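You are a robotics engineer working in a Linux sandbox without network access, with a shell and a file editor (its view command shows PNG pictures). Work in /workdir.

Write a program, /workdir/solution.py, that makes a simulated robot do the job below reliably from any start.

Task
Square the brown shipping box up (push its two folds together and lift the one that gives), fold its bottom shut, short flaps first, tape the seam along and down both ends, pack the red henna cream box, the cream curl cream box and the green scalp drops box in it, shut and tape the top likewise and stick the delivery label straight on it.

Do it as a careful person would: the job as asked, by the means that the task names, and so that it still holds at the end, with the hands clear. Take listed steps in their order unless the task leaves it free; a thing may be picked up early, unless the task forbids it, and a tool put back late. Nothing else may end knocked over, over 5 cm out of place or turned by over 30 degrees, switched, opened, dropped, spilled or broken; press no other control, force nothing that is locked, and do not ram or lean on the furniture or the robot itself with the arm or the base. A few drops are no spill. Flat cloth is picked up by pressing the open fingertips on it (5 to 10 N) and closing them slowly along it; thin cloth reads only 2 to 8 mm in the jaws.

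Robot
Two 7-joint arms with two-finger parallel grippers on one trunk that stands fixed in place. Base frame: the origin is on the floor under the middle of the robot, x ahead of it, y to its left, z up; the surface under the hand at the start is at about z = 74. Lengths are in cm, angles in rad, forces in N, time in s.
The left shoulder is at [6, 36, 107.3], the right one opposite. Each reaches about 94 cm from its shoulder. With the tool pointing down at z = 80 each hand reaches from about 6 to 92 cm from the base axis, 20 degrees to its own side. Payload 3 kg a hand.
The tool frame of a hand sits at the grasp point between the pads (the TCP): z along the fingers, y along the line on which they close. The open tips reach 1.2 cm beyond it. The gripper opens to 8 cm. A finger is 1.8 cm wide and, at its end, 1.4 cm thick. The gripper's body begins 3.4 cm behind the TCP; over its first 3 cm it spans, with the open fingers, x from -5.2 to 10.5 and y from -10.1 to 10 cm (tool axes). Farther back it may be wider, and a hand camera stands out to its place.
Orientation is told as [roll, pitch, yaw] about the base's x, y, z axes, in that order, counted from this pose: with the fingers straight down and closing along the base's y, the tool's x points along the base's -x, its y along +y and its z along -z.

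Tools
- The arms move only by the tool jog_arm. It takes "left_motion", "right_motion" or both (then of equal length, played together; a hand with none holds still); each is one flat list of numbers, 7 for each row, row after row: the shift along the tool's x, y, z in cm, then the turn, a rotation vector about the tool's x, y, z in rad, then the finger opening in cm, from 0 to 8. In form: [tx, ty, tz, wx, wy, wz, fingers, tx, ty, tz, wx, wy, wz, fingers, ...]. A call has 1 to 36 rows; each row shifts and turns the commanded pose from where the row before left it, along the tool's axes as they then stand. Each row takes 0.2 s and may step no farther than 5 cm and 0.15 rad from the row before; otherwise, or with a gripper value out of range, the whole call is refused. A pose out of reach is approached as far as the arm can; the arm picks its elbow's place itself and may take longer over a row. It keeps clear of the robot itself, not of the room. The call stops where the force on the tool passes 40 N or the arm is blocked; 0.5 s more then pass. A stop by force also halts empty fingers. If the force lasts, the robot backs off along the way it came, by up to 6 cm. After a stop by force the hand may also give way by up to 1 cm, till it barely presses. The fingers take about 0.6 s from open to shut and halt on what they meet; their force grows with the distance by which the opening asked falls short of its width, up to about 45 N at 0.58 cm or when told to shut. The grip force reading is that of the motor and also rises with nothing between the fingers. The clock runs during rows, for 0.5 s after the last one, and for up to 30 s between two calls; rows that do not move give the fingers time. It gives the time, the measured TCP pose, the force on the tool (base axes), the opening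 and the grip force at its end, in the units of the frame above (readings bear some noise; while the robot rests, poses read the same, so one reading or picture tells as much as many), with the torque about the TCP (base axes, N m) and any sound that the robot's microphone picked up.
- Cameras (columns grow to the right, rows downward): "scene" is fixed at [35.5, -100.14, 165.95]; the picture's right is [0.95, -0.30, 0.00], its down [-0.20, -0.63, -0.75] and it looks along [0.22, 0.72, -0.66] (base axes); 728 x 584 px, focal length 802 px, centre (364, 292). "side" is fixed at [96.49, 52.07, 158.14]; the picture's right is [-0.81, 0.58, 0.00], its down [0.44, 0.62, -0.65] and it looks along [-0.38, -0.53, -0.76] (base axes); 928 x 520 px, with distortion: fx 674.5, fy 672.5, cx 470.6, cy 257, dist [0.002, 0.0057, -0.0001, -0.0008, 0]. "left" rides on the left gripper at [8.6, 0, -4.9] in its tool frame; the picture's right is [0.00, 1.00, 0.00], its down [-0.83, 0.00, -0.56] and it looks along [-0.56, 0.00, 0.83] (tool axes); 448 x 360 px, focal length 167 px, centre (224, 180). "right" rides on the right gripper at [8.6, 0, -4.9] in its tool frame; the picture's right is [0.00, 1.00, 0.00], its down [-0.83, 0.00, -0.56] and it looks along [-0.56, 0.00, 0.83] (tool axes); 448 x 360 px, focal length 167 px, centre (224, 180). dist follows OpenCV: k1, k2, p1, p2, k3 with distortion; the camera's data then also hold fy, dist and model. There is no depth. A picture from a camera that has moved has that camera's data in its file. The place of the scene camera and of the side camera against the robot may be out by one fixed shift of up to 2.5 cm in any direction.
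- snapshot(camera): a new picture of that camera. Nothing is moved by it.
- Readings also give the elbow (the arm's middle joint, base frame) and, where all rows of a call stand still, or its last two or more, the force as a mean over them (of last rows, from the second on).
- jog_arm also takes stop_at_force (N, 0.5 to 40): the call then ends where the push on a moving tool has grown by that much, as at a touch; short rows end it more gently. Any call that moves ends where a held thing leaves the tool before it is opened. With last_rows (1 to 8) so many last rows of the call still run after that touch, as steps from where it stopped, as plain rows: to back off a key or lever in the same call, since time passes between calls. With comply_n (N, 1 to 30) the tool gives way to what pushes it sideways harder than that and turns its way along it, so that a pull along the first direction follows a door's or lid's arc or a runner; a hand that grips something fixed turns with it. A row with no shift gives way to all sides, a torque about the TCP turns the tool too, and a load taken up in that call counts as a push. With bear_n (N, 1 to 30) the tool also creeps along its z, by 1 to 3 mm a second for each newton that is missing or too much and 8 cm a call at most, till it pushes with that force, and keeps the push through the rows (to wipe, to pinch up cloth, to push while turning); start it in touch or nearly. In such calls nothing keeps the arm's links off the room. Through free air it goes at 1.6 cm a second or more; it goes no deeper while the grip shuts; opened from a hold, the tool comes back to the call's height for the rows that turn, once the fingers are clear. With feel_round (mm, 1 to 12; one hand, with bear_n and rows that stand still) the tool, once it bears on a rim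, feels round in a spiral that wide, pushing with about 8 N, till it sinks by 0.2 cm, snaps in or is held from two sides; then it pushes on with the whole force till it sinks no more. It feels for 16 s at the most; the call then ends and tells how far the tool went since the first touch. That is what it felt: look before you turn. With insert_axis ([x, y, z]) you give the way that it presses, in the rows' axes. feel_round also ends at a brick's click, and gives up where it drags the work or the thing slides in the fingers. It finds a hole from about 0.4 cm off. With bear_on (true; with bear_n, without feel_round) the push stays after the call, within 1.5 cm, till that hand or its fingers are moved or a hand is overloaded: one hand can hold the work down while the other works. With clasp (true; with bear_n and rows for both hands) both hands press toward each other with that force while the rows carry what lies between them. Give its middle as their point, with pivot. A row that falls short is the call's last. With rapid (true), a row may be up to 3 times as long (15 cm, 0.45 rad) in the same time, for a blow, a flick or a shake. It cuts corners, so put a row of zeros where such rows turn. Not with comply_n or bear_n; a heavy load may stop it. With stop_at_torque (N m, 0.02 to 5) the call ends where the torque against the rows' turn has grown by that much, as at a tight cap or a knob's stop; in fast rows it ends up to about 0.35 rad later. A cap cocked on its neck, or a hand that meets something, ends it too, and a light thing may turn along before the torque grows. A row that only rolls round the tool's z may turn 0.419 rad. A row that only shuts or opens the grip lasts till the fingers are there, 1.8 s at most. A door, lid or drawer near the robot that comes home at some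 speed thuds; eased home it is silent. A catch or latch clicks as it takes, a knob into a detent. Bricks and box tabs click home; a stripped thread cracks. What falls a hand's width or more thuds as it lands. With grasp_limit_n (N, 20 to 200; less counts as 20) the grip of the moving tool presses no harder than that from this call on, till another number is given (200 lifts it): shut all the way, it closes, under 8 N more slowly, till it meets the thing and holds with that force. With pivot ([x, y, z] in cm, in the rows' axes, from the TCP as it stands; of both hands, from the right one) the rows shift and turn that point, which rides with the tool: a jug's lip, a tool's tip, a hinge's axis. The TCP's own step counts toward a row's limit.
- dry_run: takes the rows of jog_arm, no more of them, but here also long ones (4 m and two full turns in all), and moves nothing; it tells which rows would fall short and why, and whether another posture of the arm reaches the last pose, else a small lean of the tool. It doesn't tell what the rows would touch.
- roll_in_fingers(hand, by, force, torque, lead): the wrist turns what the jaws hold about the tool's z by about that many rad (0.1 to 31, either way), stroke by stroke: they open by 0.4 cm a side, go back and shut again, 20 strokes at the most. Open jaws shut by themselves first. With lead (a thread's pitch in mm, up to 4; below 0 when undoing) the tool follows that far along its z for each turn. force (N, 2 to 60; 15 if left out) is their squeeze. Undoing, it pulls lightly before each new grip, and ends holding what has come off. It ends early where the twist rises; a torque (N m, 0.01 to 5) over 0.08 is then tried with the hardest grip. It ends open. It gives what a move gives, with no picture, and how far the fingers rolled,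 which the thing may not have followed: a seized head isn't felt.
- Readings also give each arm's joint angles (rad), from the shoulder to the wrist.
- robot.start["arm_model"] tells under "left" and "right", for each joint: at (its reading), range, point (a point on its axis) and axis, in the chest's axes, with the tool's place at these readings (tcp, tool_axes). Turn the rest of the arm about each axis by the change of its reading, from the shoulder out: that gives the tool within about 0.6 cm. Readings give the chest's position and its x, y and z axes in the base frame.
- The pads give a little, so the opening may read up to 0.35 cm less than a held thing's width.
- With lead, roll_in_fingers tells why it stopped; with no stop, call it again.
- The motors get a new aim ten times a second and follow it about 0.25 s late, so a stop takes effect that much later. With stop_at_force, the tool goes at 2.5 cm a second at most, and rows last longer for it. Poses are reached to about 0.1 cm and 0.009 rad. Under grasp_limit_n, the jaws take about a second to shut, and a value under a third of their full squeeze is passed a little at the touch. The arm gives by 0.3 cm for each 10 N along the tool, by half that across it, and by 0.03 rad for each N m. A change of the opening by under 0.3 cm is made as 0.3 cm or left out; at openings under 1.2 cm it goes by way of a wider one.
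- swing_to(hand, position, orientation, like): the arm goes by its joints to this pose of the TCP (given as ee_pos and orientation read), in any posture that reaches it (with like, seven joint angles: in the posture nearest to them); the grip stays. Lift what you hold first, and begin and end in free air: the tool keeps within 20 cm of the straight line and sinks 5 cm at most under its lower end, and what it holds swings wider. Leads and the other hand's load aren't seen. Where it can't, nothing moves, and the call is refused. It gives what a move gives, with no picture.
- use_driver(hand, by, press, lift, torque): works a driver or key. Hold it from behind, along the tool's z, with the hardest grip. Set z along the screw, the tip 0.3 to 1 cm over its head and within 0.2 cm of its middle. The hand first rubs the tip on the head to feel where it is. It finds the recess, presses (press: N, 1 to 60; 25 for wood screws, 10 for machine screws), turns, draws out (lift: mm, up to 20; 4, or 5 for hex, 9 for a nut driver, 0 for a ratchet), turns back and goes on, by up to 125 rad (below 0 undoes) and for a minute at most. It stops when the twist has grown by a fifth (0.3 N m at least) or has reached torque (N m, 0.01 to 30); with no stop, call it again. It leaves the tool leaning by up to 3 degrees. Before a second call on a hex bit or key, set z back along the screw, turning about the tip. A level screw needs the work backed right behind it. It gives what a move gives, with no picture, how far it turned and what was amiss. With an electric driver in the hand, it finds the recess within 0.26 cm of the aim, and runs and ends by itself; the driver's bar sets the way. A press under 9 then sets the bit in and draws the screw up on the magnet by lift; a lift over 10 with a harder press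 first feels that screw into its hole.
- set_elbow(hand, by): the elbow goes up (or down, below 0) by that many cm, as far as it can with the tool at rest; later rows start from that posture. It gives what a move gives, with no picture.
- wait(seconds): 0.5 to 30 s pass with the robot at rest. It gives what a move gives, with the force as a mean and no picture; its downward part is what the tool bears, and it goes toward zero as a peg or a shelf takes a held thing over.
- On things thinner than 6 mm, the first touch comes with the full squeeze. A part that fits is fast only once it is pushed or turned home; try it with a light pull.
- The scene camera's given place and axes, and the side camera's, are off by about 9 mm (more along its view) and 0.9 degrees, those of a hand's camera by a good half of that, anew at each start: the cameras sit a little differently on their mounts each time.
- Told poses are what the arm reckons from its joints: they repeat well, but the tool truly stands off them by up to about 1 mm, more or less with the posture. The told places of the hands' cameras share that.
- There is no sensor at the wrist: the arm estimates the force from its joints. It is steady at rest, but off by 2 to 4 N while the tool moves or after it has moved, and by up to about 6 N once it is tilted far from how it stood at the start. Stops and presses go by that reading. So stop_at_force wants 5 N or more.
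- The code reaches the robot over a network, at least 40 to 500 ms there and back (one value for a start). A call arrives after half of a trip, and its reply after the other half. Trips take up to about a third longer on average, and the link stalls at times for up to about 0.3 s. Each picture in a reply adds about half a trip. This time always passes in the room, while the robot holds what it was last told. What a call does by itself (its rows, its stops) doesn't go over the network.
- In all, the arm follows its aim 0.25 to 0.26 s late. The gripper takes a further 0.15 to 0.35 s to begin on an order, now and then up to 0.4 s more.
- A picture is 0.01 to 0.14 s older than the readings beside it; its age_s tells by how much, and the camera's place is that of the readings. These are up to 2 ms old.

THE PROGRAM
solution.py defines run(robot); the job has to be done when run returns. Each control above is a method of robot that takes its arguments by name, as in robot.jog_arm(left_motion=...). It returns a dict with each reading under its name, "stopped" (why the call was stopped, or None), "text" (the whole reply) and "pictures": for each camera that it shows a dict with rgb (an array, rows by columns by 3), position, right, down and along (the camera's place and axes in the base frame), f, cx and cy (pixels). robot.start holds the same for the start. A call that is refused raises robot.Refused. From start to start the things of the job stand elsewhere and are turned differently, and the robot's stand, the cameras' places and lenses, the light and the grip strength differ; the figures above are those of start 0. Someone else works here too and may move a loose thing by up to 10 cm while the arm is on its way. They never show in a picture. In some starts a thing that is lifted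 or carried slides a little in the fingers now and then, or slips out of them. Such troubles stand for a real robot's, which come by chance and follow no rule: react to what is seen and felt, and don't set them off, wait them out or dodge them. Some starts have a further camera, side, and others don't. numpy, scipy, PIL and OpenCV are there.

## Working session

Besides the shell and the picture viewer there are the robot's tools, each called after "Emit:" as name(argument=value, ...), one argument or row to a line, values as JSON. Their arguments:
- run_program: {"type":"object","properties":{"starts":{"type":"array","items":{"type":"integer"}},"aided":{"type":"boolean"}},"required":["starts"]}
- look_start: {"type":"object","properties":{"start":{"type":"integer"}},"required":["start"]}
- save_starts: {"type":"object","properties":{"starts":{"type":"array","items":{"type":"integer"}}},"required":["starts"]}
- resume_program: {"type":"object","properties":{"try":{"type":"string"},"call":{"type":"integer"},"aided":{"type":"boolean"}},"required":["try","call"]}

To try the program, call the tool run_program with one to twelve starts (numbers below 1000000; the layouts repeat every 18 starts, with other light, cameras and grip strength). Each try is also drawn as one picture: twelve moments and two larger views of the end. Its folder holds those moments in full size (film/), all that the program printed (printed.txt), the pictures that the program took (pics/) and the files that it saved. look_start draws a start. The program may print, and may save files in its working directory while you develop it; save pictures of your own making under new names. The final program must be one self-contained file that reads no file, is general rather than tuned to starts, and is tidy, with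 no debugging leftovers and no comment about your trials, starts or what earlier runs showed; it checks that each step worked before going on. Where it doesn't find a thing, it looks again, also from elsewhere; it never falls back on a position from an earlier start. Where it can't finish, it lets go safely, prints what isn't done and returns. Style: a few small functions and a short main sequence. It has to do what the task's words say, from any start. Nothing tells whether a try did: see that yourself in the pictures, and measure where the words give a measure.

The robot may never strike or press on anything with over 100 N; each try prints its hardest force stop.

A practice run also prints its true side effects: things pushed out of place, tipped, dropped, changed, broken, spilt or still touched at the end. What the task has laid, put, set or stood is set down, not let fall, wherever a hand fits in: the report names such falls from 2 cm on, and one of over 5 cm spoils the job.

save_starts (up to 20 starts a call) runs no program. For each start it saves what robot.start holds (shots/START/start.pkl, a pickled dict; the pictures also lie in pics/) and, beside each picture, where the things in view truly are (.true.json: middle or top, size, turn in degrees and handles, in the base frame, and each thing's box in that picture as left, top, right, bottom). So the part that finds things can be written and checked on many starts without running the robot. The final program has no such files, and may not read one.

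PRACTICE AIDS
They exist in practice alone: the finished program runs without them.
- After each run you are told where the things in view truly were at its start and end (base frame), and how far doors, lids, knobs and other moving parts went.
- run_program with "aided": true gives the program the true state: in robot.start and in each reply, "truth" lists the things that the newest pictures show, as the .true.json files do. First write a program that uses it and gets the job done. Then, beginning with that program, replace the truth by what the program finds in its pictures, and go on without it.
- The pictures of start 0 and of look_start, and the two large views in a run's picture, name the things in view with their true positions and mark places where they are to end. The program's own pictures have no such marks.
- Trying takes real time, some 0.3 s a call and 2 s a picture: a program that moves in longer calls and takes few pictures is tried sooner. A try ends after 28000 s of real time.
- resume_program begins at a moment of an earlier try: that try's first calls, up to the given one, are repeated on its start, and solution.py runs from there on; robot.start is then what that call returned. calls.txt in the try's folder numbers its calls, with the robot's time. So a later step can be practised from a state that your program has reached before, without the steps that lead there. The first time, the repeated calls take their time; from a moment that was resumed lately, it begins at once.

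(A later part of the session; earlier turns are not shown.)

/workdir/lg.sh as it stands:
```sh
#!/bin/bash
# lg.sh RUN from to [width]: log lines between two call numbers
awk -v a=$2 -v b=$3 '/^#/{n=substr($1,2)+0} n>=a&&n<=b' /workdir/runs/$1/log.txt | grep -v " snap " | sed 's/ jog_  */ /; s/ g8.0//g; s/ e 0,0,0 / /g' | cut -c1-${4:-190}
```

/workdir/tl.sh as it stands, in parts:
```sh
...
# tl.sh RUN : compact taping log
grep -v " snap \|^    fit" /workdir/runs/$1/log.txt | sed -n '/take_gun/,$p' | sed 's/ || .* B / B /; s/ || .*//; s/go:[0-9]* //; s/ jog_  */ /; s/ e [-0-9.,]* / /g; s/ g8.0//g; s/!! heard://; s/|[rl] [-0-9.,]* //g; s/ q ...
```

Emit:
run_program(
  starts=[9,10,11,15,17],
  aided=true,
)

```text
start 9: the program ran to its end; ended at 15 s after 15 calls; force stops 0; side effects: none; picture: runs/071_start9/film.png
truly, at the start (base frame, cm): brown shipping box middle [71.3, -13.0, 74.2], turned -119.0 degrees; red henna cream box middle [57.2, 6.6, 75.8], turned 89.0 degrees; brown shipping box inside top [67.4, -10.9, 82.8], turned -119.0 degrees; cream curl cream box middle [58.1, 18.9, 75.9], turned -94.0 degrees; green scalp drops box middle [55.3, 30.1, 75.8], turned -72.0 degrees; delivery label middle [78.4, 14.7, 81.5], turned -72.0 degrees; brown shipping box back bottom flap middle [54.9, -23.4, 75.2], turned to 0.0 degrees (shut 90.0, open 0.0); label feeder middle [80.8, 15.5, 77.7], turned -72.0 degrees; brown shipping box right bottom flap middle [53.5, -26.6, 74.5], turned to -0.0 degrees (shut 90.0, open 0.0); brown shipping box front bottom flap middle [63.1, -8.5, 74.2], turned to 0.0 degrees (shut 90.0, open 0.0); brown shipping box back wall middle [63.1, -27.9, 75.2], turned to 178.0 degrees (shut 90.0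, open 0.0); brown shipping box left bottom flap middle [65.1, -5.6, 74.9], turned to 0.0 degrees (shut 90.0, open 0.0); brown shipping box right wall middle [61.4, -31.0, 74.5], turned to 2.0 degrees (shut 90.0, open 0.0); brown shipping box left wall middle [73.0, -10.0, 74.9], turned to 2.0 degrees (shut 90.0, open 0.0); brown shipping box back top flap middle [71.3, -32.4, 75.2], turned to 0.0 degrees (shut 90.0, open 0.0); brown shipping box right top flap middle [69.2, -35.3, 74.5], turned to -0.0 degrees (shut 90.0, open 0.0)
truly, at the end (base frame, cm): red henna cream box middle [57.2, 6.6, 75.8], turned 89.0 degrees; brown shipping box inside top [67.4, -10.9, 82.8], turned -119.0 degrees; cream curl cream box middle [58.1, 18.9, 75.9], turned -94.0 degrees; green scalp drops box middle [55.3, 30.1, 75.8], turned -72.0 degrees; delivery label middle [78.4, 14.7, 81.5], turned -72.0 degrees; brown shipping box right wall middle [61.4, -31.0, 74.5], turned to 2.0 degrees (shut 90.0, open 0.0); brown shipping box back wall middle [63.1, -27.9, 75.2], turned to 178.0 degrees (shut 90.0, open 0.0); brown shipping box right bottom flap middle [53.5, -26.6, 74.5], turned to -0.0 degrees (shut 90.0, open 0.0); brown shipping box back bottom flap middle [54.9, -23.4, 75.2], turned to 0.0 degrees (shut 90.0, open 0.0); brown shipping box right top flap middle [69.2, -35.3, 74.5], turned to -0.0 degrees (shut 90.0, open 0.0); brown shipping box back top flap middle [71.3, -32.4, 75.2], turned to 0.0 degrees (shut 90.0, open 0.0); brown shipping box left bottom flap middle [65.1, -5.6, 74.9], turned to 0.0 degrees (shut 90.0, open 0.0); brown shipping box front bottom flap middle [63.1, -8.5, 74.2], turned to 0.0 degrees (shut 90.0, open 0.0); red tape gun middle [72.5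, -48.9, 76.9], turned 33.0 degrees; label feeder middle [80.8, 15.5, 77.7], turned -72.0 degrees; brown shipping box left wall middle [73.0, -10.0, 74.9], turned to 2.0 degrees (shut 90.0, open 0.0)
truly, parts that move: brown shipping box back bottom flap turns from 90 (shut) to 0 (open) degrees: 0 at the start, 0 to 0 on the way, 0 at the end; brown shipping box right bottom flap turns from 90 (shut) to 0 (open) degrees: -0 at the start, -0 to -0 on the way, -0 at the end; brown shipping box front bottom flap turns from 90 (shut) to 0 (open) degrees: 0 at the start, 0 to 0 on the way, 0 at the end; brown shipping box back wall turns from 90 (shut) to 0 (open) degrees: 178 at the start, 178 to 178 on the way, 178 at the end; brown shipping box left bottom flap turns from 90 (shut) to 0 (open) degrees: 0 at the start, 0 to 0 on the way, 0 at the end; brown shipping box right wall turns from 90 (shut) to 0 (open) degrees: 2 at the start, 2 to 2 on the way, 2 at the end; brown shipping box left wall turns from 90 (shut) to 0 (open) degrees: 2 at the start, 2 to 2 on the way, 2 at the end; brown shipping box back top flap turns from 90 (shut) to 0 (open) degrees: 0 at the start, 0 to 0 on the way, 0 at the end
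done 15 15.1

start 10: the program ran to its end; ended at 17 s after 15 calls; force stops 0; side effects: none; picture: runs/071_start10/film.png
truly, at the start (base frame, cm): brown shipping box middle [57.6, -13.2, 74.2], turned -75.0 degrees; red henna cream box middle [57.1, 4.3, 75.8], turned -89.0 degrees; brown shipping box inside top [53.3, -14.4, 82.8], turned -75.0 degrees; cream curl cream box middle [52.4, 17.6, 75.9], turned 50.0 degrees; green scalp drops box middle [67.0, 35.8, 75.8], turned 93.0 degrees; delivery label middle [76.6, 8.7, 81.5], turned -55.0 degrees; brown shipping box front bottom flap middle [48.5, -15.7, 74.2], turned to 0.0 degrees (shut 90.0, open 0.0); brown shipping box back bottom flap middle [52.9, -32.1, 75.2], turned to 0.0 degrees (shut 90.0, open 0.0); brown shipping box left bottom flap middle [48.0, -12.2, 74.9], turned to 0.0 degrees (shut 90.0, open 0.0); brown shipping box back wall middle [62.0, -29.7, 75.2], turned to 178.0 degrees (shut 90.0, open 0.0); brown shipping box left wall middle [56.7, -9.8, 74.9], turned to 2.0 degrees (shut 90.0, open 0.0); brown shipping box right bottom flap middle [54.2, -35.4, 74.5], turned to -0.0 degrees (shut 90.0, open 0.0); brown shipping box right wall middle [62.9, -33.1, 74.5], turned to 2.0 degrees (shut 90.0, open 0.0); brown shipping box front top flap middle [66.7, -10.8, 74.2], turned to 0.0 degrees (shut 90.0, open 0.0); brown shipping box left top flap middle [65.4, -7.5, 74.9], turned to 0.0 degrees (shut 90.0, open 0.0); brown shipping box back top flap middle [71.0, -27.3, 75.2], turned to 0.0 degrees (shut 90.0, open 0.0)
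truly, at the end (base frame, cm): brown shipping box middle [57.6, -13.2, 74.2], turned -75.0 degrees; red henna cream box middle [57.1, 4.3, 75.8], turned -89.0 degrees; brown shipping box inside top [53.3, -14.4, 82.8], turned -75.0 degrees; cream curl cream box middle [52.4, 17.6, 75.9], turned 50.0 degrees; green scalp drops box middle [67.0, 35.8, 75.8], turned 93.0 degrees; delivery label middle [76.6, 8.7, 81.5], turned -55.0 degrees; brown shipping box back bottom flap middle [52.9, -32.1, 75.2], turned to 0.0 degrees (shut 90.0, open 0.0); brown shipping box back wall middle [62.0, -29.7, 75.2], turned to 178.0 degrees (shut 90.0, open 0.0); brown shipping box right bottom flap middle [54.2, -35.4, 74.5], turned to -0.0 degrees (shut 90.0, open 0.0); brown shipping box right wall middle [62.9, -33.1, 74.5], turned to 2.0 degrees (shut 90.0, open 0.0); brown shipping box back top flap middle [71.0, -27.3, 75.2], turned to 0.0 degrees (shut 90.0, open 0.0); brown shipping box right top flap middle [71.6, -30.7, 74.5], turned to -0.0 degrees (shut 90.0, open 0.0); brown shipping box left wall middle [56.7, -9.8, 74.9], turned to 2.0 degrees (shut 90.0, open 0.0); red tape gun middle [68.7, -49.0, 76.9], turned 3.0 degrees; brown shipping box left top flap middle [65.4, -7.5, 74.9], turned to 0.0 degrees (shut 90.0, open 0.0); label feeder middle [78.7, 10.3, 77.7], turned -55.0 degrees
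truly, parts that move: brown shipping box front bottom flap turns from 90 (shut) to 0 (open) degrees: 0 at the start, 0 to 0 on the way, 0 at the end; brown shipping box back bottom flap turns from 90 (shut) to 0 (open) degrees: 0 at the start, 0 to 0 on the way, 0 at the end; brown shipping box left bottom flap turns from 90 (shut) to 0 (open) degrees: 0 at the start, 0 to 0 on the way, 0 at the end; brown shipping box back wall turns from 90 (shut) to 0 (open) degrees: 178 at the start, 178 to 178 on the way, 178 at the end; brown shipping box left wall turns from 90 (shut) to 0 (open) degrees: 2 at the start, 2 to 2 on the way, 2 at the end; brown shipping box right bottom flap turns from 90 (shut) to 0 (open) degrees: -0 at the start, -0 to -0 on the way, -0 at the end; brown shipping box right wall turns from 90 (shut) to 0 (open) degrees: 2 at the start, 2 to 2 on the way, 2 at the end; brown shipping box front top flap turns from 90 (shut) to 0 (open) degrees: 0 at the start, 0 to 0 on the way, 0 at the end
done 15 15.9

start 11: the program ran to its end; ended at 16 s after 15 calls; force stops 0; side effects: none; picture: runs/071_start11/film.png
truly, at the start (base frame, cm): brown shipping box middle [53.9, -17.8, 74.2], turned -80.0 degrees; red henna cream box middle [54.9, 1.4, 75.8], turned -98.0 degrees; brown shipping box inside top [49.5, -18.6, 82.8], turned -80.0 degrees; cream curl cream box middle [54.3, 10.4, 75.9], turned -87.0 degrees; green scalp drops box middle [60.0, 20.0, 75.8], turned -96.0 degrees; delivery label middle [74.9, 15.3, 81.5], turned -121.0 degrees; label feeder middle [77.2, 14.0, 77.7], turned -121.0 degrees; brown shipping box back wall middle [56.8, -34.5, 75.2], turned to 178.0 degrees (shut 90.0, open 0.0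); brown shipping box back top flap middle [66.1, -32.9, 75.2], turned to 0.0 degrees (shut 90.0, open 0.0); brown shipping box front top flap middle [63.1, -16.2, 74.2], turned to 0.0 degrees (shut 90.0, open 0.0); brown shipping box left wall middle [53.3, -14.3, 74.9], turned to 2.0 degrees (shut 90.0, open 0.0); brown shipping box left top flap middle [62.1, -12.8, 74.9], turned to 0.0 degrees (shut 90.0, open 0.0); brown shipping box right wall middle [57.5, -38.0, 74.5], turned to 2.0 degrees (shut 90.0, open 0.0); brown shipping box right top flap middle [66.3, -36.4, 74.5], turned to -0.0 degrees (shut 90.0, open 0.0); brown shipping box back bottom flap middle [47.6, -36.2, 75.2], turned to 0.0 degrees (shut 90.0, open 0.0); brown shipping box front bottom flap middle [44.6, -19.4, 74.2], turned to 0.0 degrees (shut 90.0, open 0.0)
truly, at the end (base frame, cm): brown shipping box middle [53.9, -17.8, 74.2], turned -80.0 degrees; red henna cream box middle [54.9, 1.4, 75.8], turned -98.0 degrees; brown shipping box inside top [49.5, -18.6, 82.8], turned -80.0 degrees; cream curl cream box middle [54.3, 10.4, 75.9], turned -87.0 degrees; green scalp drops box middle [60.0, 20.0, 75.8], turned -96.0 degrees; delivery label middle [74.9, 15.3, 81.5], turned -121.0 degrees; brown shipping box back wall middle [56.8, -34.5, 75.2], turned to 178.0 degrees (shut 90.0, open 0.0); brown shipping box right wall middle [57.5, -38.0, 74.5], turned to 2.0 degrees (shut 90.0, open 0.0); brown shipping box back top flap middle [66.1, -32.9, 75.2], turned to 0.0 degrees (shut 90.0, open 0.0); brown shipping box right top flap middle [66.3, -36.4, 74.5], turned to -0.0 degrees (shut 90.0, open 0.0); brown shipping box back bottom flap middle [47.6, -36.2, 75.2], turned to 0.0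 degrees (shut 90.0, open 0.0); brown shipping box right bottom flap middle [48.6, -39.6, 74.5], turned to -0.0 degrees (shut 90.0, open 0.0); brown shipping box front top flap middle [63.1, -16.2, 74.2], turned to 0.0 degrees (shut 90.0, open 0.0); brown shipping box left wall middle [53.3, -14.3, 74.9], turned to 2.0 degrees (shut 90.0, open 0.0); label feeder middle [77.2, 14.0, 77.7], turned -121.0 degrees; brown shipping box front bottom flap middle [44.6, -19.4, 74.2], turned to 0.0 degrees (shut 90.0, open 0.0)
truly, parts that move: brown shipping box back wall turns from 90 (shut) to 0 (open) degrees: 178 at the start, 178 to 178 on the way, 178 at the end; brown shipping box back top flap turns from 90 (shut) to 0 (open) degrees: 0 at the start, 0 to 0 on the way, 0 at the end; brown shipping box front top flap turns from 90 (shut) to 0 (open) degrees: 0 at the start, 0 to 0 on the way, 0 at the end; brown shipping box left wall turns from 90 (shut) to 0 (open) degrees: 2 at the start, 2 to 2 on the way, 2 at the end; brown shipping box left top flap turns from 90 (shut) to 0 (open) degrees: 0 at the start, 0 to 0 on the way, 0 at the end; brown shipping box right wall turns from 90 (shut) to 0 (open) degrees: 2 at the start, 2 to 2 on the way, 2 at the end; brown shipping box right top flap turns from 90 (shut) to 0 (open) degrees: -0 at the start, -0 to -0 on the way, -0 at the end; brown shipping box back bottom flap turns from 90 (shut) to 0 (open) degrees: 0 at the start, 0 to 0 on the way, 0 at the end
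done 15 16.1

start 15: the program ran to its end; ended at 18 s after 15 calls; force stops 0; side effects: none; picture: runs/071_start15/film.png
truly, at the start (base frame, cm): brown shipping box middle [63.2, -19.5, 74.2], turned -98.0 degrees; red henna cream box middle [52.0, -0.8, 75.8], turned -88.0 degrees; brown shipping box inside top [58.8, -18.9, 82.8], turned -98.0 degrees; cream curl cream box middle [67.0, 8.4, 75.9], turned 34.0 degrees; green scalp drops box middle [47.3, 20.4, 75.8], turned 57.0 degrees; delivery label middle [79.7, -2.0, 81.5], turned -87.0 degrees; brown shipping box back bottom flap middle [51.5, -35.0, 75.2], turned to 0.0 degrees (shut 90.0, open 0.0); brown shipping box right bottom flap middle [51.4, -38.5, 74.5], turned to -0.0 degrees (shut 90.0, open 0.0); brown shipping box back wall middle [60.8, -36.3, 75.2], turned to 178.0 degrees (shut 90.0, open 0.0); brown shipping box front bottom flap middle [53.9, -18.2, 74.2], turned to 0.0 degrees (shut 90.0, open 0.0); brown shipping box left bottom flap middle [54.8, -14.8, 74.9], turned to 0.0 degrees (shut 90.0, open 0.0); brown shipping box right wall middle [60.3, -39.8, 74.5], turned to 2.0 degrees (shut 90.0, open 0.0); label feeder middle [82.3, -1.9, 77.7], turned -87.0 degrees; brown shipping box left wall middle [63.7, -16.0, 74.9], turned to 2.0 degrees (shut 90.0, open 0.0); brown shipping box back top flap middle [70.0, -37.7, 75.2], turned to 0.0 degrees (shut 90.0, open 0.0); brown shipping box right top flap middle [69.2, -41.1, 74.5], turned to -0.0 degrees (shut 90.0, open 0.0)
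truly, at the end (base frame, cm): brown shipping box middle [63.2, -19.5, 74.2], turned -98.0 degrees; red henna cream box middle [52.0, -0.8, 75.8], turned -88.0 degrees; brown shipping box inside top [58.8, -18.9, 82.8], turned -98.0 degrees; cream curl cream box middle [67.0, 8.4, 75.9], turned 34.0 degrees; green scalp drops box middle [47.3, 20.4, 75.8], turned 57.0 degrees; delivery label middle [79.7, -2.0, 81.5], turned -87.0 degrees; brown shipping box back wall middle [60.8, -36.3, 75.2], turned to 178.0 degrees (shut 90.0, open 0.0); brown shipping box back bottom flap middle [51.5, -35.0, 75.2], turned to 0.0 degrees (shut 90.0, open 0.0); brown shipping box right wall middle [60.3, -39.8, 74.5], turned to 2.0 degrees (shut 90.0, open 0.0); brown shipping box right bottom flap middle [51.4, -38.5, 74.5], turned to -0.0 degrees (shut 90.0, open 0.0); brown shipping box back top flap middle [70.0, -37.7, 75.2], turned to 0.0 degrees (shut 90.0, open 0.0); brown shipping box right top flap middle [69.2, -41.1, 74.5], turned to -0.0 degrees (shut 90.0, open 0.0); brown shipping box front bottom flap middle [53.9, -18.2, 74.2], turned to 0.0 degrees (shut 90.0, open 0.0); brown shipping box left wall middle [63.7, -16.0, 74.9], turned to 2.0 degrees (shut 90.0, open 0.0); brown shipping box left bottom flap middle [54.8, -14.8, 74.9], turned to 0.0 degrees (shut 90.0, open 0.0); brown shipping box front top flap middle [72.5, -20.8, 74.2], turned to 0.0 degrees (shut 90.0, open 0.0)
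truly, parts that move: brown shipping box back bottom flap turns from 90 (shut) to 0 (open) degrees: 0 at the start, 0 to 0 on the way, 0 at the end; brown shipping box right bottom flap turns from 90 (shut) to 0 (open) degrees: -0 at the start, -0 to -0 on the way, -0 at the end; brown shipping box back wall turns from 90 (shut) to 0 (open) degrees: 178 at the start, 178 to 178 on the way, 178 at the end; brown shipping box front bottom flap turns from 90 (shut) to 0 (open) degrees: 0 at the start, 0 to 0 on the way, 0 at the end; brown shipping box left bottom flap turns from 90 (shut) to 0 (open) degrees: 0 at the start, 0 to 0 on the way, 0 at the end; brown shipping box right wall turns from 90 (shut) to 0 (open) degrees: 2 at the start, 2 to 2 on the way, 2 at the end; brown shipping box left wall turns from 90 (shut) to 0 (open) degrees: 2 at the start, 2 to 2 on the way, 2 at the end; brown shipping box back top flap turns from 90 (shut) to 0 (open) degrees: 0 at the start, 0 to 0 on the way, 0 at the end
done 15 16.7

start 17: the program ran to its end; ended at 19 s after 15 calls; force stops 0; side effects: none; picture: runs/071_start17/film.png
truly, at the start (base frame, cm): brown shipping box middle [51.9, -19.2, 74.2], turned -79.0 degrees; red henna cream box middle [60.0, 1.6, 75.8], turned -78.0 degrees; brown shipping box inside top [47.5, -20.0, 82.8], turned -79.0 degrees; cream curl cream box middle [61.8, 16.0, 75.9], turned -104.0 degrees; green scalp drops box middle [55.6, 29.2, 75.8], turned -158.0 degrees; delivery label middle [79.0, 4.9, 81.5], turned -64.0 degrees; brown shipping box back top flap middle [64.4, -34.1, 75.2], turned to 0.0 degrees (shut 90.0, open 0.0); brown shipping box front top flap middle [61.1, -17.4, 74.2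], turned to 0.0 degrees (shut 90.0, open 0.0); brown shipping box back wall middle [55.2, -35.8, 75.2], turned to 178.0 degrees (shut 90.0, open 0.0); brown shipping box right top flap middle [64.7, -37.6, 74.5], turned to -0.0 degrees (shut 90.0, open 0.0); brown shipping box left top flap middle [60.1, -14.0, 74.9], turned to 0.0 degrees (shut 90.0, open 0.0); brown shipping box right wall middle [55.8, -39.3, 74.5], turned to 2.0 degrees (shut 90.0, open 0.0); brown shipping box left wall middle [51.2, -15.7, 74.9], turned to 2.0 degrees (shut 90.0, open 0.0); label feeder middle [81.4, 6.0, 77.7], turned -64.0 degrees; brown shipping box back bottom flap middle [46.0, -37.6, 75.2], turned to 0.0 degrees (shut 90.0, open 0.0); brown shipping box front bottom flap middle [42.7, -21.0, 74.2], turned to 0.0 degrees (shut 90.0, open 0.0)
truly, at the end (base frame, cm): brown shipping box middle [51.9, -19.2, 74.2], turned -79.0 degrees; red henna cream box middle [60.0, 1.6, 75.8], turned -78.0 degrees; brown shipping box inside top [47.5, -20.0, 82.8], turned -79.0 degrees; cream curl cream box middle [61.8, 16.0, 75.9], turned -104.0 degrees; green scalp drops box middle [55.6, 29.2, 75.8], turned -158.0 degrees; delivery label middle [79.0, 4.9, 81.5], turned -64.0 degrees; brown shipping box back wall middle [55.2, -35.8, 75.2], turned to 178.0 degrees (shut 90.0, open 0.0); brown shipping box back top flap middle [64.4, -34.1, 75.2], turned to 0.0 degrees (shut 90.0, open 0.0); brown shipping box right wall middle [55.8, -39.3, 74.5], turned to 2.0 degrees (shut 90.0, open 0.0); brown shipping box right top flap middle [64.7, -37.6, 74.5], turned to -0.0 degrees (shut 90.0, open 0.0); brown shipping box back bottom flap middle [46.0, -37.6, 75.2], turned to 0.0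 degrees (shut 90.0, open 0.0); brown shipping box right bottom flap middle [47.0, -41.0, 74.5], turned to -0.0 degrees (shut 90.0, open 0.0); brown shipping box front top flap middle [61.1, -17.4, 74.2], turned to 0.0 degrees (shut 90.0, open 0.0); brown shipping box left wall middle [51.2, -15.7, 74.9], turned to 2.0 degrees (shut 90.0, open 0.0); brown shipping box left top flap middle [60.1, -14.0, 74.9], turned to 0.0 degrees (shut 90.0, open 0.0); brown shipping box front bottom flap middle [42.7, -21.0, 74.2], turned to 0.0 degrees (shut 90.0, open 0.0)
truly, parts that move: brown shipping box back top flap turns from 90 (shut) to 0 (open) degrees: 0 at the start, 0 to 0 on the way, 0 at the end; brown shipping box front top flap turns from 90 (shut) to 0 (open) degrees: 0 at the start, 0 to 0 on the way, 0 at the end; brown shipping box back wall turns from 90 (shut) to 0 (open) degrees: 178 at the start, 178 to 178 on the way, 178 at the end; brown shipping box right top flap turns from 90 (shut) to 0 (open) degrees: -0 at the start, -0 to -0 on the way, -0 at the end; brown shipping box left top flap turns from 90 (shut) to 0 (open) degrees: 0 at the start, 0 to 0 on the way, 0 at the end; brown shipping box right wall turns from 90 (shut) to 0 (open) degrees: 2 at the start, 2 to 2 on the way, 2 at the end; brown shipping box left wall turns from 90 (shut) to 0 (open) degrees: 2 at the start, 2 to 2 on the way, 2 at the end; brown shipping box back bottom flap turns from 90 (shut) to 0 (open) degrees: 0 at the start, 0 to 0 on the way, 0 at the end
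done 15 17.8
```

```bash
cd /workdir; ./lg.sh 063_start14 30 60 200; echo; ./lg.sh 063_start8 352 366 200; echo; ./lg.sh 063_start1 376 392 200
```

```text
#30 set_aside:753 |l 59.3,18.2,91.9 e 0,0,-0.1 F 1,0,-1 g6.2
    fit cream 57.9,20.6,-59.7 q1.00 err -0.06,0.01,0.26 t0.0
#32 pick:720 |r 48.0,-48.0,108.0 F 1,1,-2
#33 close_in:678 |l 59.3,18.2,92.8 F 0,0,-0 g6.2
#34 close_in:681 |l 62.2,-9.8,92.7 F 0,1,1 g7.0
    fit red 64.9,-9.7,1.7 q1.00 err -0.10,0.04,-0.28 t0.0
#36 close_in:681 |l 62.2,-9.8,84.2 e 0,-0.1,0 F -1,-0,1 g7.0
    fit red 64.8,-9.7,1.8 q0.71 err -0.16,-0.01,-0.15 t0.0
#38 pick:729 |l 62.2,-9.8,79.7 F -0,1,1 g7.0
#39 pick:730 |l 62.3,-9.8,76.7 e 0.1,0,0 F -1,0,1 g7.0
#40 pick:732 |l 62.3,-9.8,76.7 e 0.1,0,0 F -2,1,3 g5.0
#41 pick:736 |l 62.2,-9.8,87.2 e 0,0,-0.8 F 0,-0,0 g1.8 !! stopped in row 5 (left hand): the held thing left the tool H 2.5,0.1,11.4 t0
XX go:161 <- pick:736 <- make_room:767 Trouble('the red slipped out of the hand')
#43 let_go:1175 |l 62.2,-9.7,92.2 e 0,0.1,0 F 1,-1,-1 g0.0 |r 48.0,-48.1,113.0 F 1,2,0
#44 let_go:1177 |l 62.2,-9.7,108.0 e 0,0.1,0 F 0,0,0 |r 48.0,-48.0,113.0 F 0,0,1
#45 let_go:1178 swin  |l 48.0,25.0,108.0 e  F 0,-1,0
#46 let_go:1178 swin  |r 48.0,-48.0,108.0 e  F 2,-1,0
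#47 tour:599 |l 48.0,25.0,114.1 e 0,0,0.1 F 0,0,0 |r 48.0,-48.0,114.0 F 1,1,-2
#50 tour:599 |l 54.0,12.0,106.9 e 0,0,-0.1 F -1,0,0 |r 60.0,-30.0,106.9 e 0,0,-0.1 F 3,1,1
#53 tour:599 |l 62.0,3.0,111.9 e 0,0,-0.1 F -0,0,0 |r 62.0,-40.1,112.0 e 0,-0.1,0 F 0,0,0
#56 tour:599 |l 60.1,12.1,106.0 e 0.1,0.1,0 F 0,-1,0 |r 60.0,-42.2,106.0 e 0,-0.2,0 F -1,3,1
#59 tour:599 |l 56.0,8.0,104.0 F -1,0,0 |r 58.0,-33.1,103.9 e 0,-0.1,-0.1 F 0,1,1

#352 pick:720 |r 48.0,-48.0,108.0 F 0,2,2
#353 close_in:678 |l 51.1,7.5,102.6 e -0.2,0,-0.1 F 1,0,0
#354 close_in:681 |l 80.0,14.7,93.2 e -0.1,-0.1,0.1 F 0,0,-3 g6.9
    fit red 77.5,14.8,-2.4 q1.00 err -0.04,-0.10,-0.37 t0.0
#356 close_in:681 |l 79.9,14.6,84.7 e -0.2,-0.1,0.1 F 0,0,-3 g6.9
    fit red 77.5,14.8,-2.4 q0.99 err 0,-0.11,-0.39 t0.0
#358 pick:729 |l 80.1,14.6,79.7 e -0.1,-0.1,0.1 F 1,0,-1 g6.9
#359 pick:730 |l 80.0,14.6,77.2 e -0.1,-0.1,0.1 F -1,-1,-2 g6.9
#360 pick:732 |l 80.0,14.6,77.2 e -0.1,-0.1,0.1 F -2,-1,-2 g5.0
#361 pick:736 |l 80.0,14.6,85.5 e -0.2,-0.1,-2.5 F -1,-0,-1 g3.2 !! stopped in row 4 (left hand): the held thing left the tool H 2.5,0,9.7 t0
XX go:161 <- pick:736 <- pack_carton:1096 <- <lambda>:1197 Trouble('the red slipped out of the hand')
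#363 let_go:1175 |l 80.0,14.6,90.5 F 0,-1,-3 g0.0 |r 48.0,-48.0,113.0 F 0,0,0
#364 let_go:1177 |l 80.0,14.6,108.0 F 0,0,-1 |r 48.0,-48.0,113.0 F 1,1,1
#365 let_go:1178 swin  |l 48.0,25.0,108.1 e  F 0,-2,-1
#366 let_go:1178 swin  |r 48.1,-48.0,107.9 e  F 0,2,0

#376 pick:720 |r 47.9,-48.0,108.0 e -0.1,0,0 F 1,0,1
#377 close_in:678 |l 51.1,7.5,102.8 e -0.1,-0.1,0.1 F 1,1,-1
#378 close_in:681 |l 54.5,25.0,93.2 e -0.1,0,0.1 F -2,0,-1 g6.9
    fit red 52.0,25.0,0.3 q1.00 err 0.08,-0.04,0.29 t0.0
#380 close_in:681 |l 54.6,25.0,84.7 e -0.1,0,0.1 F 2,0,0 g6.9
    fit red 52.0,25.0,0.1 q0.78 err 0.12,0.04,0.14 t0.0
#382 pick:729 |l 54.6,25.1,79.8 e -0.1,0,0.2 F 0,3,-2 g6.9
#383 pick:730 |l 54.6,25.1,77.3 e -0.1,0,0.2 F 0,2,-1 g6.9
#384 pick:732 |l 54.6,25.1,77.3 e -0.1,0,0.2 F 0,2,-1 g5.0
#385 pick:736 |l 54.6,25.1,88.2 e -0.1,0,0.2 F 1,0,-1 g4.5 !! stopped in row 5 (left hand): the held thing left the tool H -0.3,0.9,12.4 t0
XX go:161 <- pick:736 <- pack_carton:1096 <- <lambda>:1197 Trouble('the red slipped out of the hand')
#387 let_go:1175 |l 54.5,25.1,93.2 F -1,-1,-2 g0.0 |r 48.0,-48.0,113.0 F 1,0,0
#388 let_go:1177 |l 54.6,25.0,108.0 F -1,0,0 |r 48.0,-48.0,113.0 F 2,-1,0
#389 let_go:1178 swin  |l 48.1,25.0,108.0 e  F 0,-0,1
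#390 let_go:1178 swin  |r 48.0,-48.0,108.0 e  F 2,0,1
#391 watch:651 |l 48.1,25.0,108.0 F 1,0,0 |r 48.0,-48.0,108.0 F 2,0,1
#392 watch:652 |l 50.9,7.7,102.8 e -0.1,0,0.1 F 1,0,0 |r 51.1,-35.3,102.8 e 0.1,0,0.1 F 0,0,0
```

```bash
cd /workdir; for s in 1 12 14 8 6 3 13 16; do echo "== $s"; grep -A1 "pick:732" runs/063_start$s/log.txt | grep -v '^--' | sed 's/ jog_  */ /; s/ e [-0-9.,]* / /' | cut -c1-110| awk '{printf "%s%s",$0,(NR%2?"  ":"\n")}' | sed 's/pick:73. |l //g'; done; sed -n 38,42p runs/063_start14/calls.txt | cut -c1-600
```

```text
== 1
#24 65.2,1.8,76.7 F 0,0,3 g5.1  #25 65.1,1.9,88.0 F -1,1,-2 g5.1 H 2.7,0,0.9 t0
#40 43.8,-1.4,76.9 F 1,0,1 g4.5  #41 43.7,-1.4,88.0 F 1,2,-3 g4.5 H 2.7,0,1.0 t0
#209 54.2,16.5,77.0 F 1,0,0 g3.8  #210 54.2,16.4,87.9 F 0,2,-3 g3.8 H 2.8,0,1.2 t0
#361 38.6,15.2,77.3 F 0,2,0 g4.5  #362 38.6,15.2,88.0 F 0,1,-4 g4.5 H 2.8,0,1.4 t0
#384 54.6,25.1,77.3 F 0,2,-1 g5.0  #385 54.6,25.1,88.2 F 1,0,-1 g4.5 !! stopped in row 5 (left hand): the held thing left the tool H 
#421 57.4,25.9,77.0 F 0,1,0 g5.1  #422 57.5,25.9,87.9 F 0,1,-3 g5.0 H 2.6,0,1.2 t0
== 12
#220 64.7,26.3,77.2 F 1,1,0 g3.7  #221 64.6,26.3,88.1 F 1,2,-2 g3.7 H 2.7,0,1.4 t0
#243 36.4,10.7,77.4 F 0,1,-1 g4.5  #244 36.3,10.7,88.1 F 1,1,-3 g4.5 H 2.8,-0.1,1.5 t0
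#314 66.2,13.7,77.2 F 0,2,0 g5.0  #315 66.2,13.7,88.0 F 2,1,-3 g5.0 H 2.7,-0.1,1.4 t0
== 14
#24 45.2,-5.7,76.9 F 0,0,0 g4.5  #25 45.2,-5.6,88.1 F 0,0,-1 g4.5 H 2.7,0,1.0 t0
#40 62.3,-9.8,76.7 F -2,1,3 g5.0  #41 62.2,-9.8,87.2 F 0,-0,0 g1.8 !! stopped in row 5 (left hand): the held thing left the tool H 2
#70 62.2,-9.6,76.7 F -2,0,-0 g5.0  #71 62.2,-9.6,87.9 F 0,0,-2 g5.0 H -6.2,0,0.9 t0
== 8
#24 60.4,9.9,76.8 F 0,-1,-1 g3.8  #25 60.3,9.8,87.9 F 2,1,-1 g3.8 H 2.8,0.1,0.9 t0
#50 72.5,0.6,77.0 F -1,0,2 g4.5  #51 72.4,0.6,88.1 F -2,0,-3 g4.5 H 2.6,0,1.1 t0
#314 51.7,16.5,77.1 F -1,-1,0 g3.7  #315 51.7,16.4,88.0 F -2,-2,-5 g3.7 H 2.6,0,1.4 t0
#337 60.7,14.9,77.3 F 0,-1,1 g4.4  #338 60.7,14.8,88.0 F -3,0,-3 g4.4 H 2.6,0,1.4 t0
#360 80.0,14.6,77.2 F -2,-1,-2 g5.0  #361 80.0,14.6,85.5 F -1,-0,-1 g3.2 !! stopped in row 4 (left hand): the held thing left the tool 
#397 74.7,14.9,77.1 F 0,0,2 g5.0  #398 74.7,14.9,88.0 F -1,-1,-3 g5.0 H 2.8,0,1.3 t0
== 6
#44 52.5,3.9,77.0 F 0,-1,-1 g4.5  #45 52.5,3.9,88.1 F 0,-1,-2 g4.5 H 2.7,0,1.1 t0
#71 65.1,-4.0,76.7 F 0,0,0 g5.0  #72 65.0,-4.0,88.0 F 0,-1,-2 g5.0 H 2.7,0,0.8 t0
== 3
#44 49.3,12.0,76.9 F -1,-1,0 g4.5  #45 49.2,12.0,88.0 F 0,0,-2 g4.5 H 2.7,0,1.0 t0
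#60 61.1,2.1,76.7 F 0,0,-0 g5.0  #61 61.1,2.1,88.0 F 0,1,-2 g5.0 H 2.7,0,0.9 t0
== 13
#24 50.6,1.7,76.7 F -2,0,1 g5.0  #25 50.6,1.7,88.0 F 0,1,-3 g5.0 H 2.6,0,0.9 t0
== 16
#44 59.8,3.6,76.9 F 0,0,0 g4.4  #45 59.8,3.6,88.0 F 1,0,-3 g4.4 H 2.7,0.1,1.0 t0
#60 63.7,-11.0,76.7 F 0,0,0 g5.0  #61 63.8,-11.0,88.0 F 0,-1,-2 g5.0 H 2.6,0.1,0.9 t0
#87 76.2,6.4,76.9 F 0,0,0 g3.7  #88 76.2,6.4,88.0 F 1,1,-2 g3.7 H 2.8,0,1.0 t0
38 60.8 s jog_arm
39 62.8 s jog_arm
40 64.8 s jog_arm
41 66.5 s jog_arm
42 66.8 s snapshot
```

```bash
cd /workdir; grep -h "pick:7\|stand_up" runs/05[79]_start*/log.txt runs/063_start{1,12}/log.txt | grep -o "^#[0-9]* [a-z_]*\| g[0-9.]*/[0-9]*\| g[0-5]\.[0-9] " | paste -sd' ' | cut -c1-1500; echo; grep -n "grip_force" runs/063_start14/solution.py | cut -c1-260; ls runs/041*/ runs/042*; grep -i "gr\|gap" runs/041*/printed.txt | head
```

```text
#64 stand_up #65 stand_up #66 stand_up #67 stand_up  g0.3  #68 stand_up  g0.3  #69 stand_up  g0.3  #70 stand_up  g3.0  #71 stand_up #88 stand_up #66 stand_up #67 stand_up #68 stand_up #69 stand_up  g0.3  #70 stand_up  g0.3  #71 stand_up  g0.3  #72 stand_up  g3.0  #73 stand_up #16 pick #22 pick #23 pick #24 pick #25 pick  g5.0  #89 stand_up #90 stand_up #98 stand_up #99 stand_up #107 stand_up #108 stand_up #116 stand_up #117 stand_up #16 pick #22 pick #23 pick #24 pick #25 pick  g4.5  #32 pick #38 pick #39 pick #40 pick #41 pick  g5.0  #81 stand_up #82 stand_up #90 stand_up #91 stand_up #99 stand_up #100 stand_up #108 stand_up #109 stand_up #36 pick #42 pick #43 pick #44 pick #45 pick  g4.5  #52 pick #58 pick #59 pick #60 pick #61 pick  g5.0  #68 pick #85 pick #86 pick #87 pick #88 pick  g3.7  #128 stand_up #129 stand_up #130 stand_up #131 stand_up  g0.3  #132 stand_up  g0.3  #133 stand_up  g0.3  #134 stand_up #135 stand_up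 #16 pick #22 pick #23 pick #24 pick #25 pick  g5.0  #77 stand_up #78 stand_up #79 stand_up #80 stand_up  g0.3  #81 stand_up  g0.3  #82 stand_up  g0.3  #83 stand_up #84 stand_up #198 pick #204 pick #205 pick #206 pick #207 pick  g3.7  #219 pick #225 pick #226 pick #227 pick #228 pick  g4.4  #240 pick #246 pick #247 pick #248 pick #249 pick  g5.0  #16 pick #22 pick #23 pick #24 pick #25 pick  g5.1  #32 pick #38 pick #39 pick #40 pick #41 pick  g4.5  #81 stand_up #82 stand_up #83 stand_up #84 stand_up #85 stand_up  g0.3  #86 stand_up  g0.3  #87 stand_up #88 st

runs/041_start5/:
calls.txt
film
film.png
pics
printed.txt
solution.py

runs/042_start5:
calls.txt
film
film.png
pics
printed.txt
solution.py
```

```bash
cd /workdir; ./lg.sh 063_start14 61 112 210
```

```text
    fit flat 59.4,-36.9,-104.2 q0.87 err 0,-0.05,0.23 t0.1
    fit green 46.9,15.0,26.8 q0.85 err -0.09,0,-0.22 t0.1
    fit cream 57.9,20.6,-59.8 q0.73 err -0.08,0.01,0.24 t0.1
    fit red 64.7,-9.7,1.3 q0.82 err -0.05,0.04,-0.66 t0.1
#62 pick:720 |r 48.0,-48.1,108.0 e 0,-0.1,0 F -1,2,0
#63 close_in:678 |l 56.0,8.0,104.0 F -1,0,1
#64 close_in:681 |l 62.2,-9.6,92.7 e 0.1,0.1,0 F 1,0,1 g6.9
    fit red 64.7,-9.6,1.6 q1.00 err -0.07,0.06,-0.39 t0.0
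#66 close_in:681 |l 62.2,-9.6,84.2 e 0.1,0.2,0 F 0,0,1 g6.9
    fit red 64.7,-9.7,1.8 q0.77 err -0.09,0.01,-0.22 t0.0
#68 pick:729 |l 62.2,-9.7,79.5 e 0.2,0.1,-0.1 F 0,0,0 g6.9
#69 pick:730 |l 62.2,-9.7,76.7 e 0.1,0.1,0 F 0,0,1 g6.9
#70 pick:732 |l 62.2,-9.6,76.7 e 0.1,0.1,0 F -2,0,-0 g5.0
#71 pick:736 |l 62.2,-9.6,87.9 e 0.1,0.2,-0.1 F 0,0,-2 g5.0 H -6.2,0,0.9 t0
#72 set_aside:748 |l 62.2,-9.6,88.0 e 0.2,0.1,0 F 0,0,-1 g5.0 H -6.2,0,0.9 t0
#73 set_aside:749 |l 39.2,20.7,79.2 F 0,0,-1 g5.0 H -6.2,0,0.9 t0
#74 set_aside:750 |l 39.2,20.7,76.8 e 0,0,0.1 F 0,0,-1 g5.0 H -6.3,0,0.9 t0
#75 set_aside:751 |l 39.2,20.7,76.7 e 0,0.1,0 F -0,1,0 g6.9
#76 set_aside:753 |l 39.2,20.6,92.1 e 0,0,0.1 F 0,0,-1 g6.9
    fit red 41.5,22.1,-150.4 q0.28 err 7.66,4.37,-0.43 t0.0
    fit red 32.6,17.0,29.8 q0.80 err -1.23,-0.70,-0.23 t0.0
#78 make_room:770 |l 47.9,25.0,108.0 e -0.1,0,0 F 0,-1,-1 g6.9
#79 close_in:678 |r 48.0,-48.1,108.0 e 0,-0.1,0 F -0,1,-1
#80 close_in:681 |r 58.7,-39.8,101.1 F 0,1,-1
    fit flat 59.4,-36.8,-104.3 q0.78 err 0.03,-0.02,0.18 t0.0
#82 close_in:681 |r 58.7,-39.9,91.1 e 0,-0.1,0 F 0,3,1
    fit flat 59.6,-36.9,-105.5 q0.83 err 0.24,-0.09,-1.01 t0.0
#84 slide:699 |r 58.7,-39.9,77.0 e -0.1,-0.1,-0.1 F 1,2,-1
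#85 slide:700 |r 58.8,-39.9,76.6 e -0.1,-0.1,1.0 F 1,0,0 !! stopped in row 6 (right hand): F changed by as much as was asked
#86 slide:702 |r 58.8,-39.9,76.6 F -4,0,12
#87 slide:705 |r 56.7,-26.1,76.6 e 0.2,-0.1,0 F 2,-3,9 g7.9
#88 slide:707 |r 56.5,-25.9,100.1 e 0,0.1,-0.5 F 1,0,0
    fit flat 56.0,-23.4,-81.0 q0.80 err -0.04,-0.10,0.01 t0.0
== 2 squaring up call 89 t 146
#90 close_in:678 |l 48.0,25.0,108.1 F -1,0,1 g6.9 |r 56.5,-25.9,100.0 F 1,0,1
#91 close_in:681 |l 52.5,-1.1,99.6 e 0,0,0.1 F 0,0,0 g5.0 |r 59.6,-45.6,99.5 e 0.1,0,0 F -0,1,-1 g5.0
    fit flat 56.0,-23.2,-81.1 q0.74 err -0.04,0.06,-0.10 t0.0
#94 close_in:681 |l 52.5,-1.0,91.6 e -0.1,0,0.1 F 0,0,1 g5.0 |r 59.5,-45.5,91.5 F -1,1,2 g5.0
    fit flat 56.0,-23.0,-81.1 q0.56 err -0.06,0.23,-0.02 t0.1
#97 square_up:806 |l 52.6,-0.8,75.7 e 0.1,0,0.2 F -1,0,-1 g5.0 |r 59.4,-45.3,75.5 e -0.1,0,0 F 0,0,0 g5.0
#98 square_up:809 |l 53.0,-2.0,75.5 e 0.2,1.1,0 F -6,27,5 g5.1 |r 59.2,-44.2,75.7 e 0.1,-1.2,0.2 F 5,-26,0 g5.0 || W=2 B 54.9,-14.7,74.2 y-82 t0
#99 square_up:810 |l 52.2,2.9,76.1 e 0.2,0.5,0.6 F -1,2,1 g5.0 |r 57.0,-28.5,91.3 e 0.2,-0.4,0.4 F 2,-2,-1 g5.0 !! stopped in row 36 (left hand): F passed its limit at 40 N (the readings are from after the stop
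XX go:163 <- both:175 <- square_up:810 Trouble('stopped in row 36 (left hand): the force on the tool passed its limit at 40 N (the readings are from after the stop); the commanded pose is now the measured one')
#101 let_go:1175 |l 52.1,3.1,81.1 e 0,-0.1,0 F 1,-1,-1 g5.0 |r 57.0,-28.4,96.4 e 0,0.1,0 F 0,0,0 g5.0 || W=27 B 53.8,-7.0,74.2 y-81 t0
#102 let_go:1177 |l 52.1,2.8,108.0 e -0.1,-0.4,0 F 0,-0,2 |r 57.0,-28.3,108.1 e 0,0.1,0.1 F 2,2,-1 || W=20 B 53.8,-7.0,74.2 y-81 t0
#103 let_go:1178 swin  |l 48.0,25.0,108.0 e  F -1,-1,1
#104 let_go:1178 swin  |r 48.0,-48.0,107.9 e  F 1,1,-2
#105 watch:651 |l 48.0,25.0,108.0 F -0,0,0 |r 48.0,-48.0,108.0 F 1,1,-2
#106 watch:652 |l 52.9,-1.8,111.2 e -0.2,-0.1,0.1 F 2,-1,1 |r 53.0,-44.6,111.2 e 0,0.1,0.1 F 2,1,0
    box None 55.0,-14.8,-81.0,69.3,1.1,2.1,2.6,-0.4 q0.90 err -0.1,0.1,0,-0.8
#109 square_up:804 |l 51.2,8.7,97.5 e -0.1,-0.1,0 F 0,0,0 g5.0 |r 58.6,-38.2,103.0 e -0.1,0,0.1 F 0,2,0 g5.0
#110 square_up:806 |l 51.4,7.0,75.5 e -0.1,0,0 F 0,0,-1 g5.0 |r 58.3,-36.4,81.0 e -0.1,0,0 F 0,1,1 g5.0
#111 square_up:809 |l 51.7,6.0,75.5 e -0.1,0.5,0 F -4,13,4 g5.0 |r 58.2,-35.3,81.1 e 0,-0.5,0.2 F 1,-13,4 g5.0 || W=21 B 53.8,-6.8,74.2 y-81 t0
#112 square_up:810 |l 50.9,10.6,75.5 e -0.1,0.1,0 F 0,4,2 g5.0 |r 55.6,-19.5,91.0 e -0.2,0,0.1 F 2,-4,0 g5.0 || W=89 B 53.7,-6.9,74.8 y-81 t3
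```

```bash
cd /workdir; ./lg.sh 063_start1 216 290 200
```

```text
#216 pack_carton:1108 |l 53.1,-16.2,87.1 e 0,0.1,-0.1 F -1,1,-1 g4.7
#217 packed:1078 |l 53.1,-16.2,97.1 e 0,0.2,-0.2 F 0,0,-2 g4.7
#218 packed:1079 |l 53.1,-16.2,97.1 e 0,0.2,-0.2 F 0,-1,-1 g4.7
    packed -3.0,0.2 90.3 1.0
== 8 packing the cream carton call 219 t 442
#220 watch:651 |l 53.1,-16.2,98.5 e 0,0.2,-0.2 F 1,1,-2 g4.7 |r 48.0,-48.0,108.0 F 2,1,2
#221 watch:652 |l 51.1,7.7,102.7 e 0,0.1,0 F 1,-1,1 |r 51.0,-35.4,102.8 e -0.1,0,0 F 1,-1,0
    box 84.25 54.2,-13.8,-22.5,-2.9,-0.3,-0.3,-0.9,0.7 q0.71 err 0.1,0.1,-0.5,-0.8
#224 pick:720 |r 48.1,-48.0,108.0 e 0.1,0,0 F 1,0,2
#225 close_in:678 |l 51.1,7.7,102.7 e 0,0.1,-0.1 F 1,-1,0
#226 close_in:681 |l 38.5,15.1,93.2 e -0.1,0.1,-0.1 F 0,0,-2 g6.3
    fit cream 38.5,17.7,-89.7 q1.00 err 0.03,-0.05,0.26 t0.0
#228 close_in:681 |l 38.5,15.2,84.8 e 0,0.1,0 F -2,0,0 g6.3
    fit cream 38.5,17.7,-89.7 q0.00 err 6.33,-3.85,-1.74 t0.0
    fit cream 32.6,21.2,-87.5 q0.70 err 0.43,-0.27,0.53 t0.0
#230 close_in:678 |l 38.5,15.1,93.3 e -0.1,0.1,0 F 0,1,-2 g6.3
#231 close_in:681 |l 32.7,18.7,93.2 e 0,0.2,-0.1 F 1,2,-1 g6.3
    fit cream 32.6,22.7,-87.8 q0.13 err 2.37,0.06,-0.81 t0.0
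    fit cream 30.3,22.6,-87.3 q1.00 err 0.08,-0.03,-0.30 t0.0
#233 close_in:678 |l 32.7,18.7,93.2 e 0,0.1,-0.1 F 1,2,-2 g6.3
#234 close_in:681 |l 30.3,20.0,93.3 e -0.1,0.1,0 F 0,0,0 g6.3
    fit cream 30.3,22.6,-87.3 q1.00 err 0.10,-0.03,-0.26 t0.0
#236 close_in:681 |l 30.4,20.1,84.8 e 0,0.2,0 F -1,1,-1 g6.3
    fit cream 30.3,22.5,-87.3 q1.00 err 0.13,-0.06,-0.30 t0.0
#238 close_in:678 |l 30.4,19.9,93.5 F 0,1,0 g6.3
#239 close_in:681 |l 30.4,22.6,93.5 e 0,0.1,0 F 0,-1,-1 g4.0
    fit cream 30.2,22.6,-87.3 q0.58 err 0.04,0.04,-0.30 t0.0
#241 close_in:681 |l 30.2,22.8,86.5 e 0,0.1,0 F 0,0,-1 g4.0
    fit cream 30.2,22.7,-87.3 q0.56 err 0.02,0.05,-0.25 t0.0
#243 slide:699 |l 30.2,22.8,79.5 e -0.1,0.2,0 F 1,-1,0 g4.0
#244 slide:700 |l 30.1,22.8,79.0 e -0.1,0.1,1.0 F 0,1,1 g4.0 !! stopped in row 6 (left hand): F passed its limit at 59 N (the readings are from after the stop)
XX go:163 <- slide:700 <- pick:723 <- pack_carton:1096 <- <lambda>:1197 Trouble('stopped in row 6 (left hand): the force on the tool passed its limit at 59 N (the readings are from after the stop); th
#246 let_go:1175 |l 30.1,22.7,84.0 e 0,-0.1,0 F 1,0,-3 g4.0 |r 48.0,-47.9,113.0 F 1,0,1
#247 let_go:1177 |l 30.1,22.9,108.0 e 0,0.1,0 F 0,0,-0 |r 48.0,-47.9,113.0 F 1,-0,0 ||  B 51.2,-22.1,79.2 y158 t90
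#248 let_go:1178 swin  |l 48.0,25.0,108.0 e  F 0,0,-1 || W=88 B 51.2,-22.1,79.2 y158 t90
#249 let_go:1178 swin  |r 48.1,-48.0,108.0 e  F 0,0,2
#250 watch:651 |l 48.0,25.0,108.0 F 0,0,0 |r 48.0,-48.0,108.0 e 0,0,0.1 F 0,1,2
#251 watch:652 |l 51.1,7.6,102.8 e -0.1,-0.1,0 F -1,1,-1 |r 51.1,-35.3,102.8 e -0.1,0.1,0.1 F 1,1,1
    box 84.25 54.2,-13.8,-22.5,-3.1,-2.1,-0.3,-1.3,-0.8 q0.69 err 0.1,0.1,-0.5,-1.0
#254 packed:1078 |l 51.1,7.6,102.8 e -0.1,0,0 F -1,1,-1
#255 packed:1079 |l 53.1,-16.3,97.3 F 0,1,-2
    packed 2.0,-1.2 89.9 0.2727272727272727
#257 tour:599 |l 47.9,25.0,114.1 e -0.1,0,0.1 F 0,1,1 |r 48.0,-47.9,114.1 e 0,0.1,0.1 F 2,0,2 ||  B 51.2,-22.1,79.2 y158 t90
#260 tour:599 |l 53.9,12.0,107.1 e -0.1,0,0.1 F -1,1,-1 |r 59.9,-29.9,107.1 e -0.1,0.1,0.1 F 1,0,0 || W=88 B 51.2,-22.1,79.2 y158 t90
#263 tour:599 |l 62.0,3.0,112.1 e 0,0,0.1 F 0,0,-1 |r 61.9,-39.9,112.1 e -0.1,0.1,0.1 F 0,0,1
#266 tour:599 |l 59.9,12.1,106.1 e -0.1,0.1,0.1 F 0,0,1 |r 59.9,-41.9,106.1 e -0.1,0.1,0.1 F 0,1,0
#269 tour:599 |l 55.9,8.1,104.1 e -0.1,0.1,0.1 F 0,0,-2 |r 57.9,-33.0,104.0 e -0.1,0,0 F 1,-1,1
    fit cream 30.3,22.5,-86.9 q0.66 err 0.06,-0.05,0.15 t0.1
#272 pick:720 |r 47.9,-48.0,108.1 e -0.1,0,0.1 F 1,1,1
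#273 close_in:678 |l 55.9,8.0,104.1 e -0.1,0,0.1 F 0,0,-2
#274 close_in:681 |l 30.3,22.5,93.6 e 0,0,0.1 F 0,0,-1 g4.1
    fit cream 30.2,22.6,-87.3 q0.57 err 0.03,0.03,-0.27 t0.0
#276 close_in:681 |l 30.3,22.6,86.6 e 0.1,0,0.1 F -1,0,-1 g4.1
    fit cream 30.2,22.6,-87.2 q0.56 err 0.03,0.04,-0.22 t0.0
#278 slide:699 |l 30.3,22.6,79.5 F 0,0,-0 g4.1
#279 slide:700 |l 30.2,22.7,79.0 e 0,0,1.0 F 0,1,-1 g4.1 !! stopped in row 6 (left hand): F passed its limit at 50 N (the readings are from after the stop)
XX go:163 <- slide:700 <- pick:723 <- pack_carton:1096 <- <lambda>:1197 Trouble('stopped in row 6 (left hand): the force on the tool passed its limit at 50 N (the readings are from after the stop); th
#281 let_go:1175 |l 30.2,22.6,84.0 F -1,1,-2 g4.1 |r 47.9,-48.0,113.1 F 0,-1,0
#282 let_go:1177 |l 30.2,22.7,107.9 e 0,0,-0.1 F -0,1,-1 |r 47.9,-48.0,113.1 F 0,-1,0
#283 let_go:1178 swin  |l 48.0,25.0,108.0 e  F -1,1,0
#284 let_go:1178 swin  |r 48.1,-48.0,108.0 e  F 2,1,-1
#285 watch:651 |l 48.0,25.0,108.0 F -1,2,-1 |r 48.0,-48.0,108.0 F 2,1,-1
#286 watch:652 |l 51.2,7.6,102.8 e 0,-0.1,0.1 F 0,0,-1 |r 51.2,-35.3,102.8 e 0,0,0.1 F 0,0,0
    box 84.25 54.2,-13.9,-22.3,-2.8,-2.2,-0.2,-0.5,-0.7 q0.68 err 0.1,0,-0.3,-0.7
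#289 packed:1078 |l 51.1,7.6,102.8 e -0.1,-0.1,0.1 F 0,0,-2
#290 packed:1079 |l 53.1,-16.4,97.3 e -0.1,-0.1,0 F -1,0,-1
```

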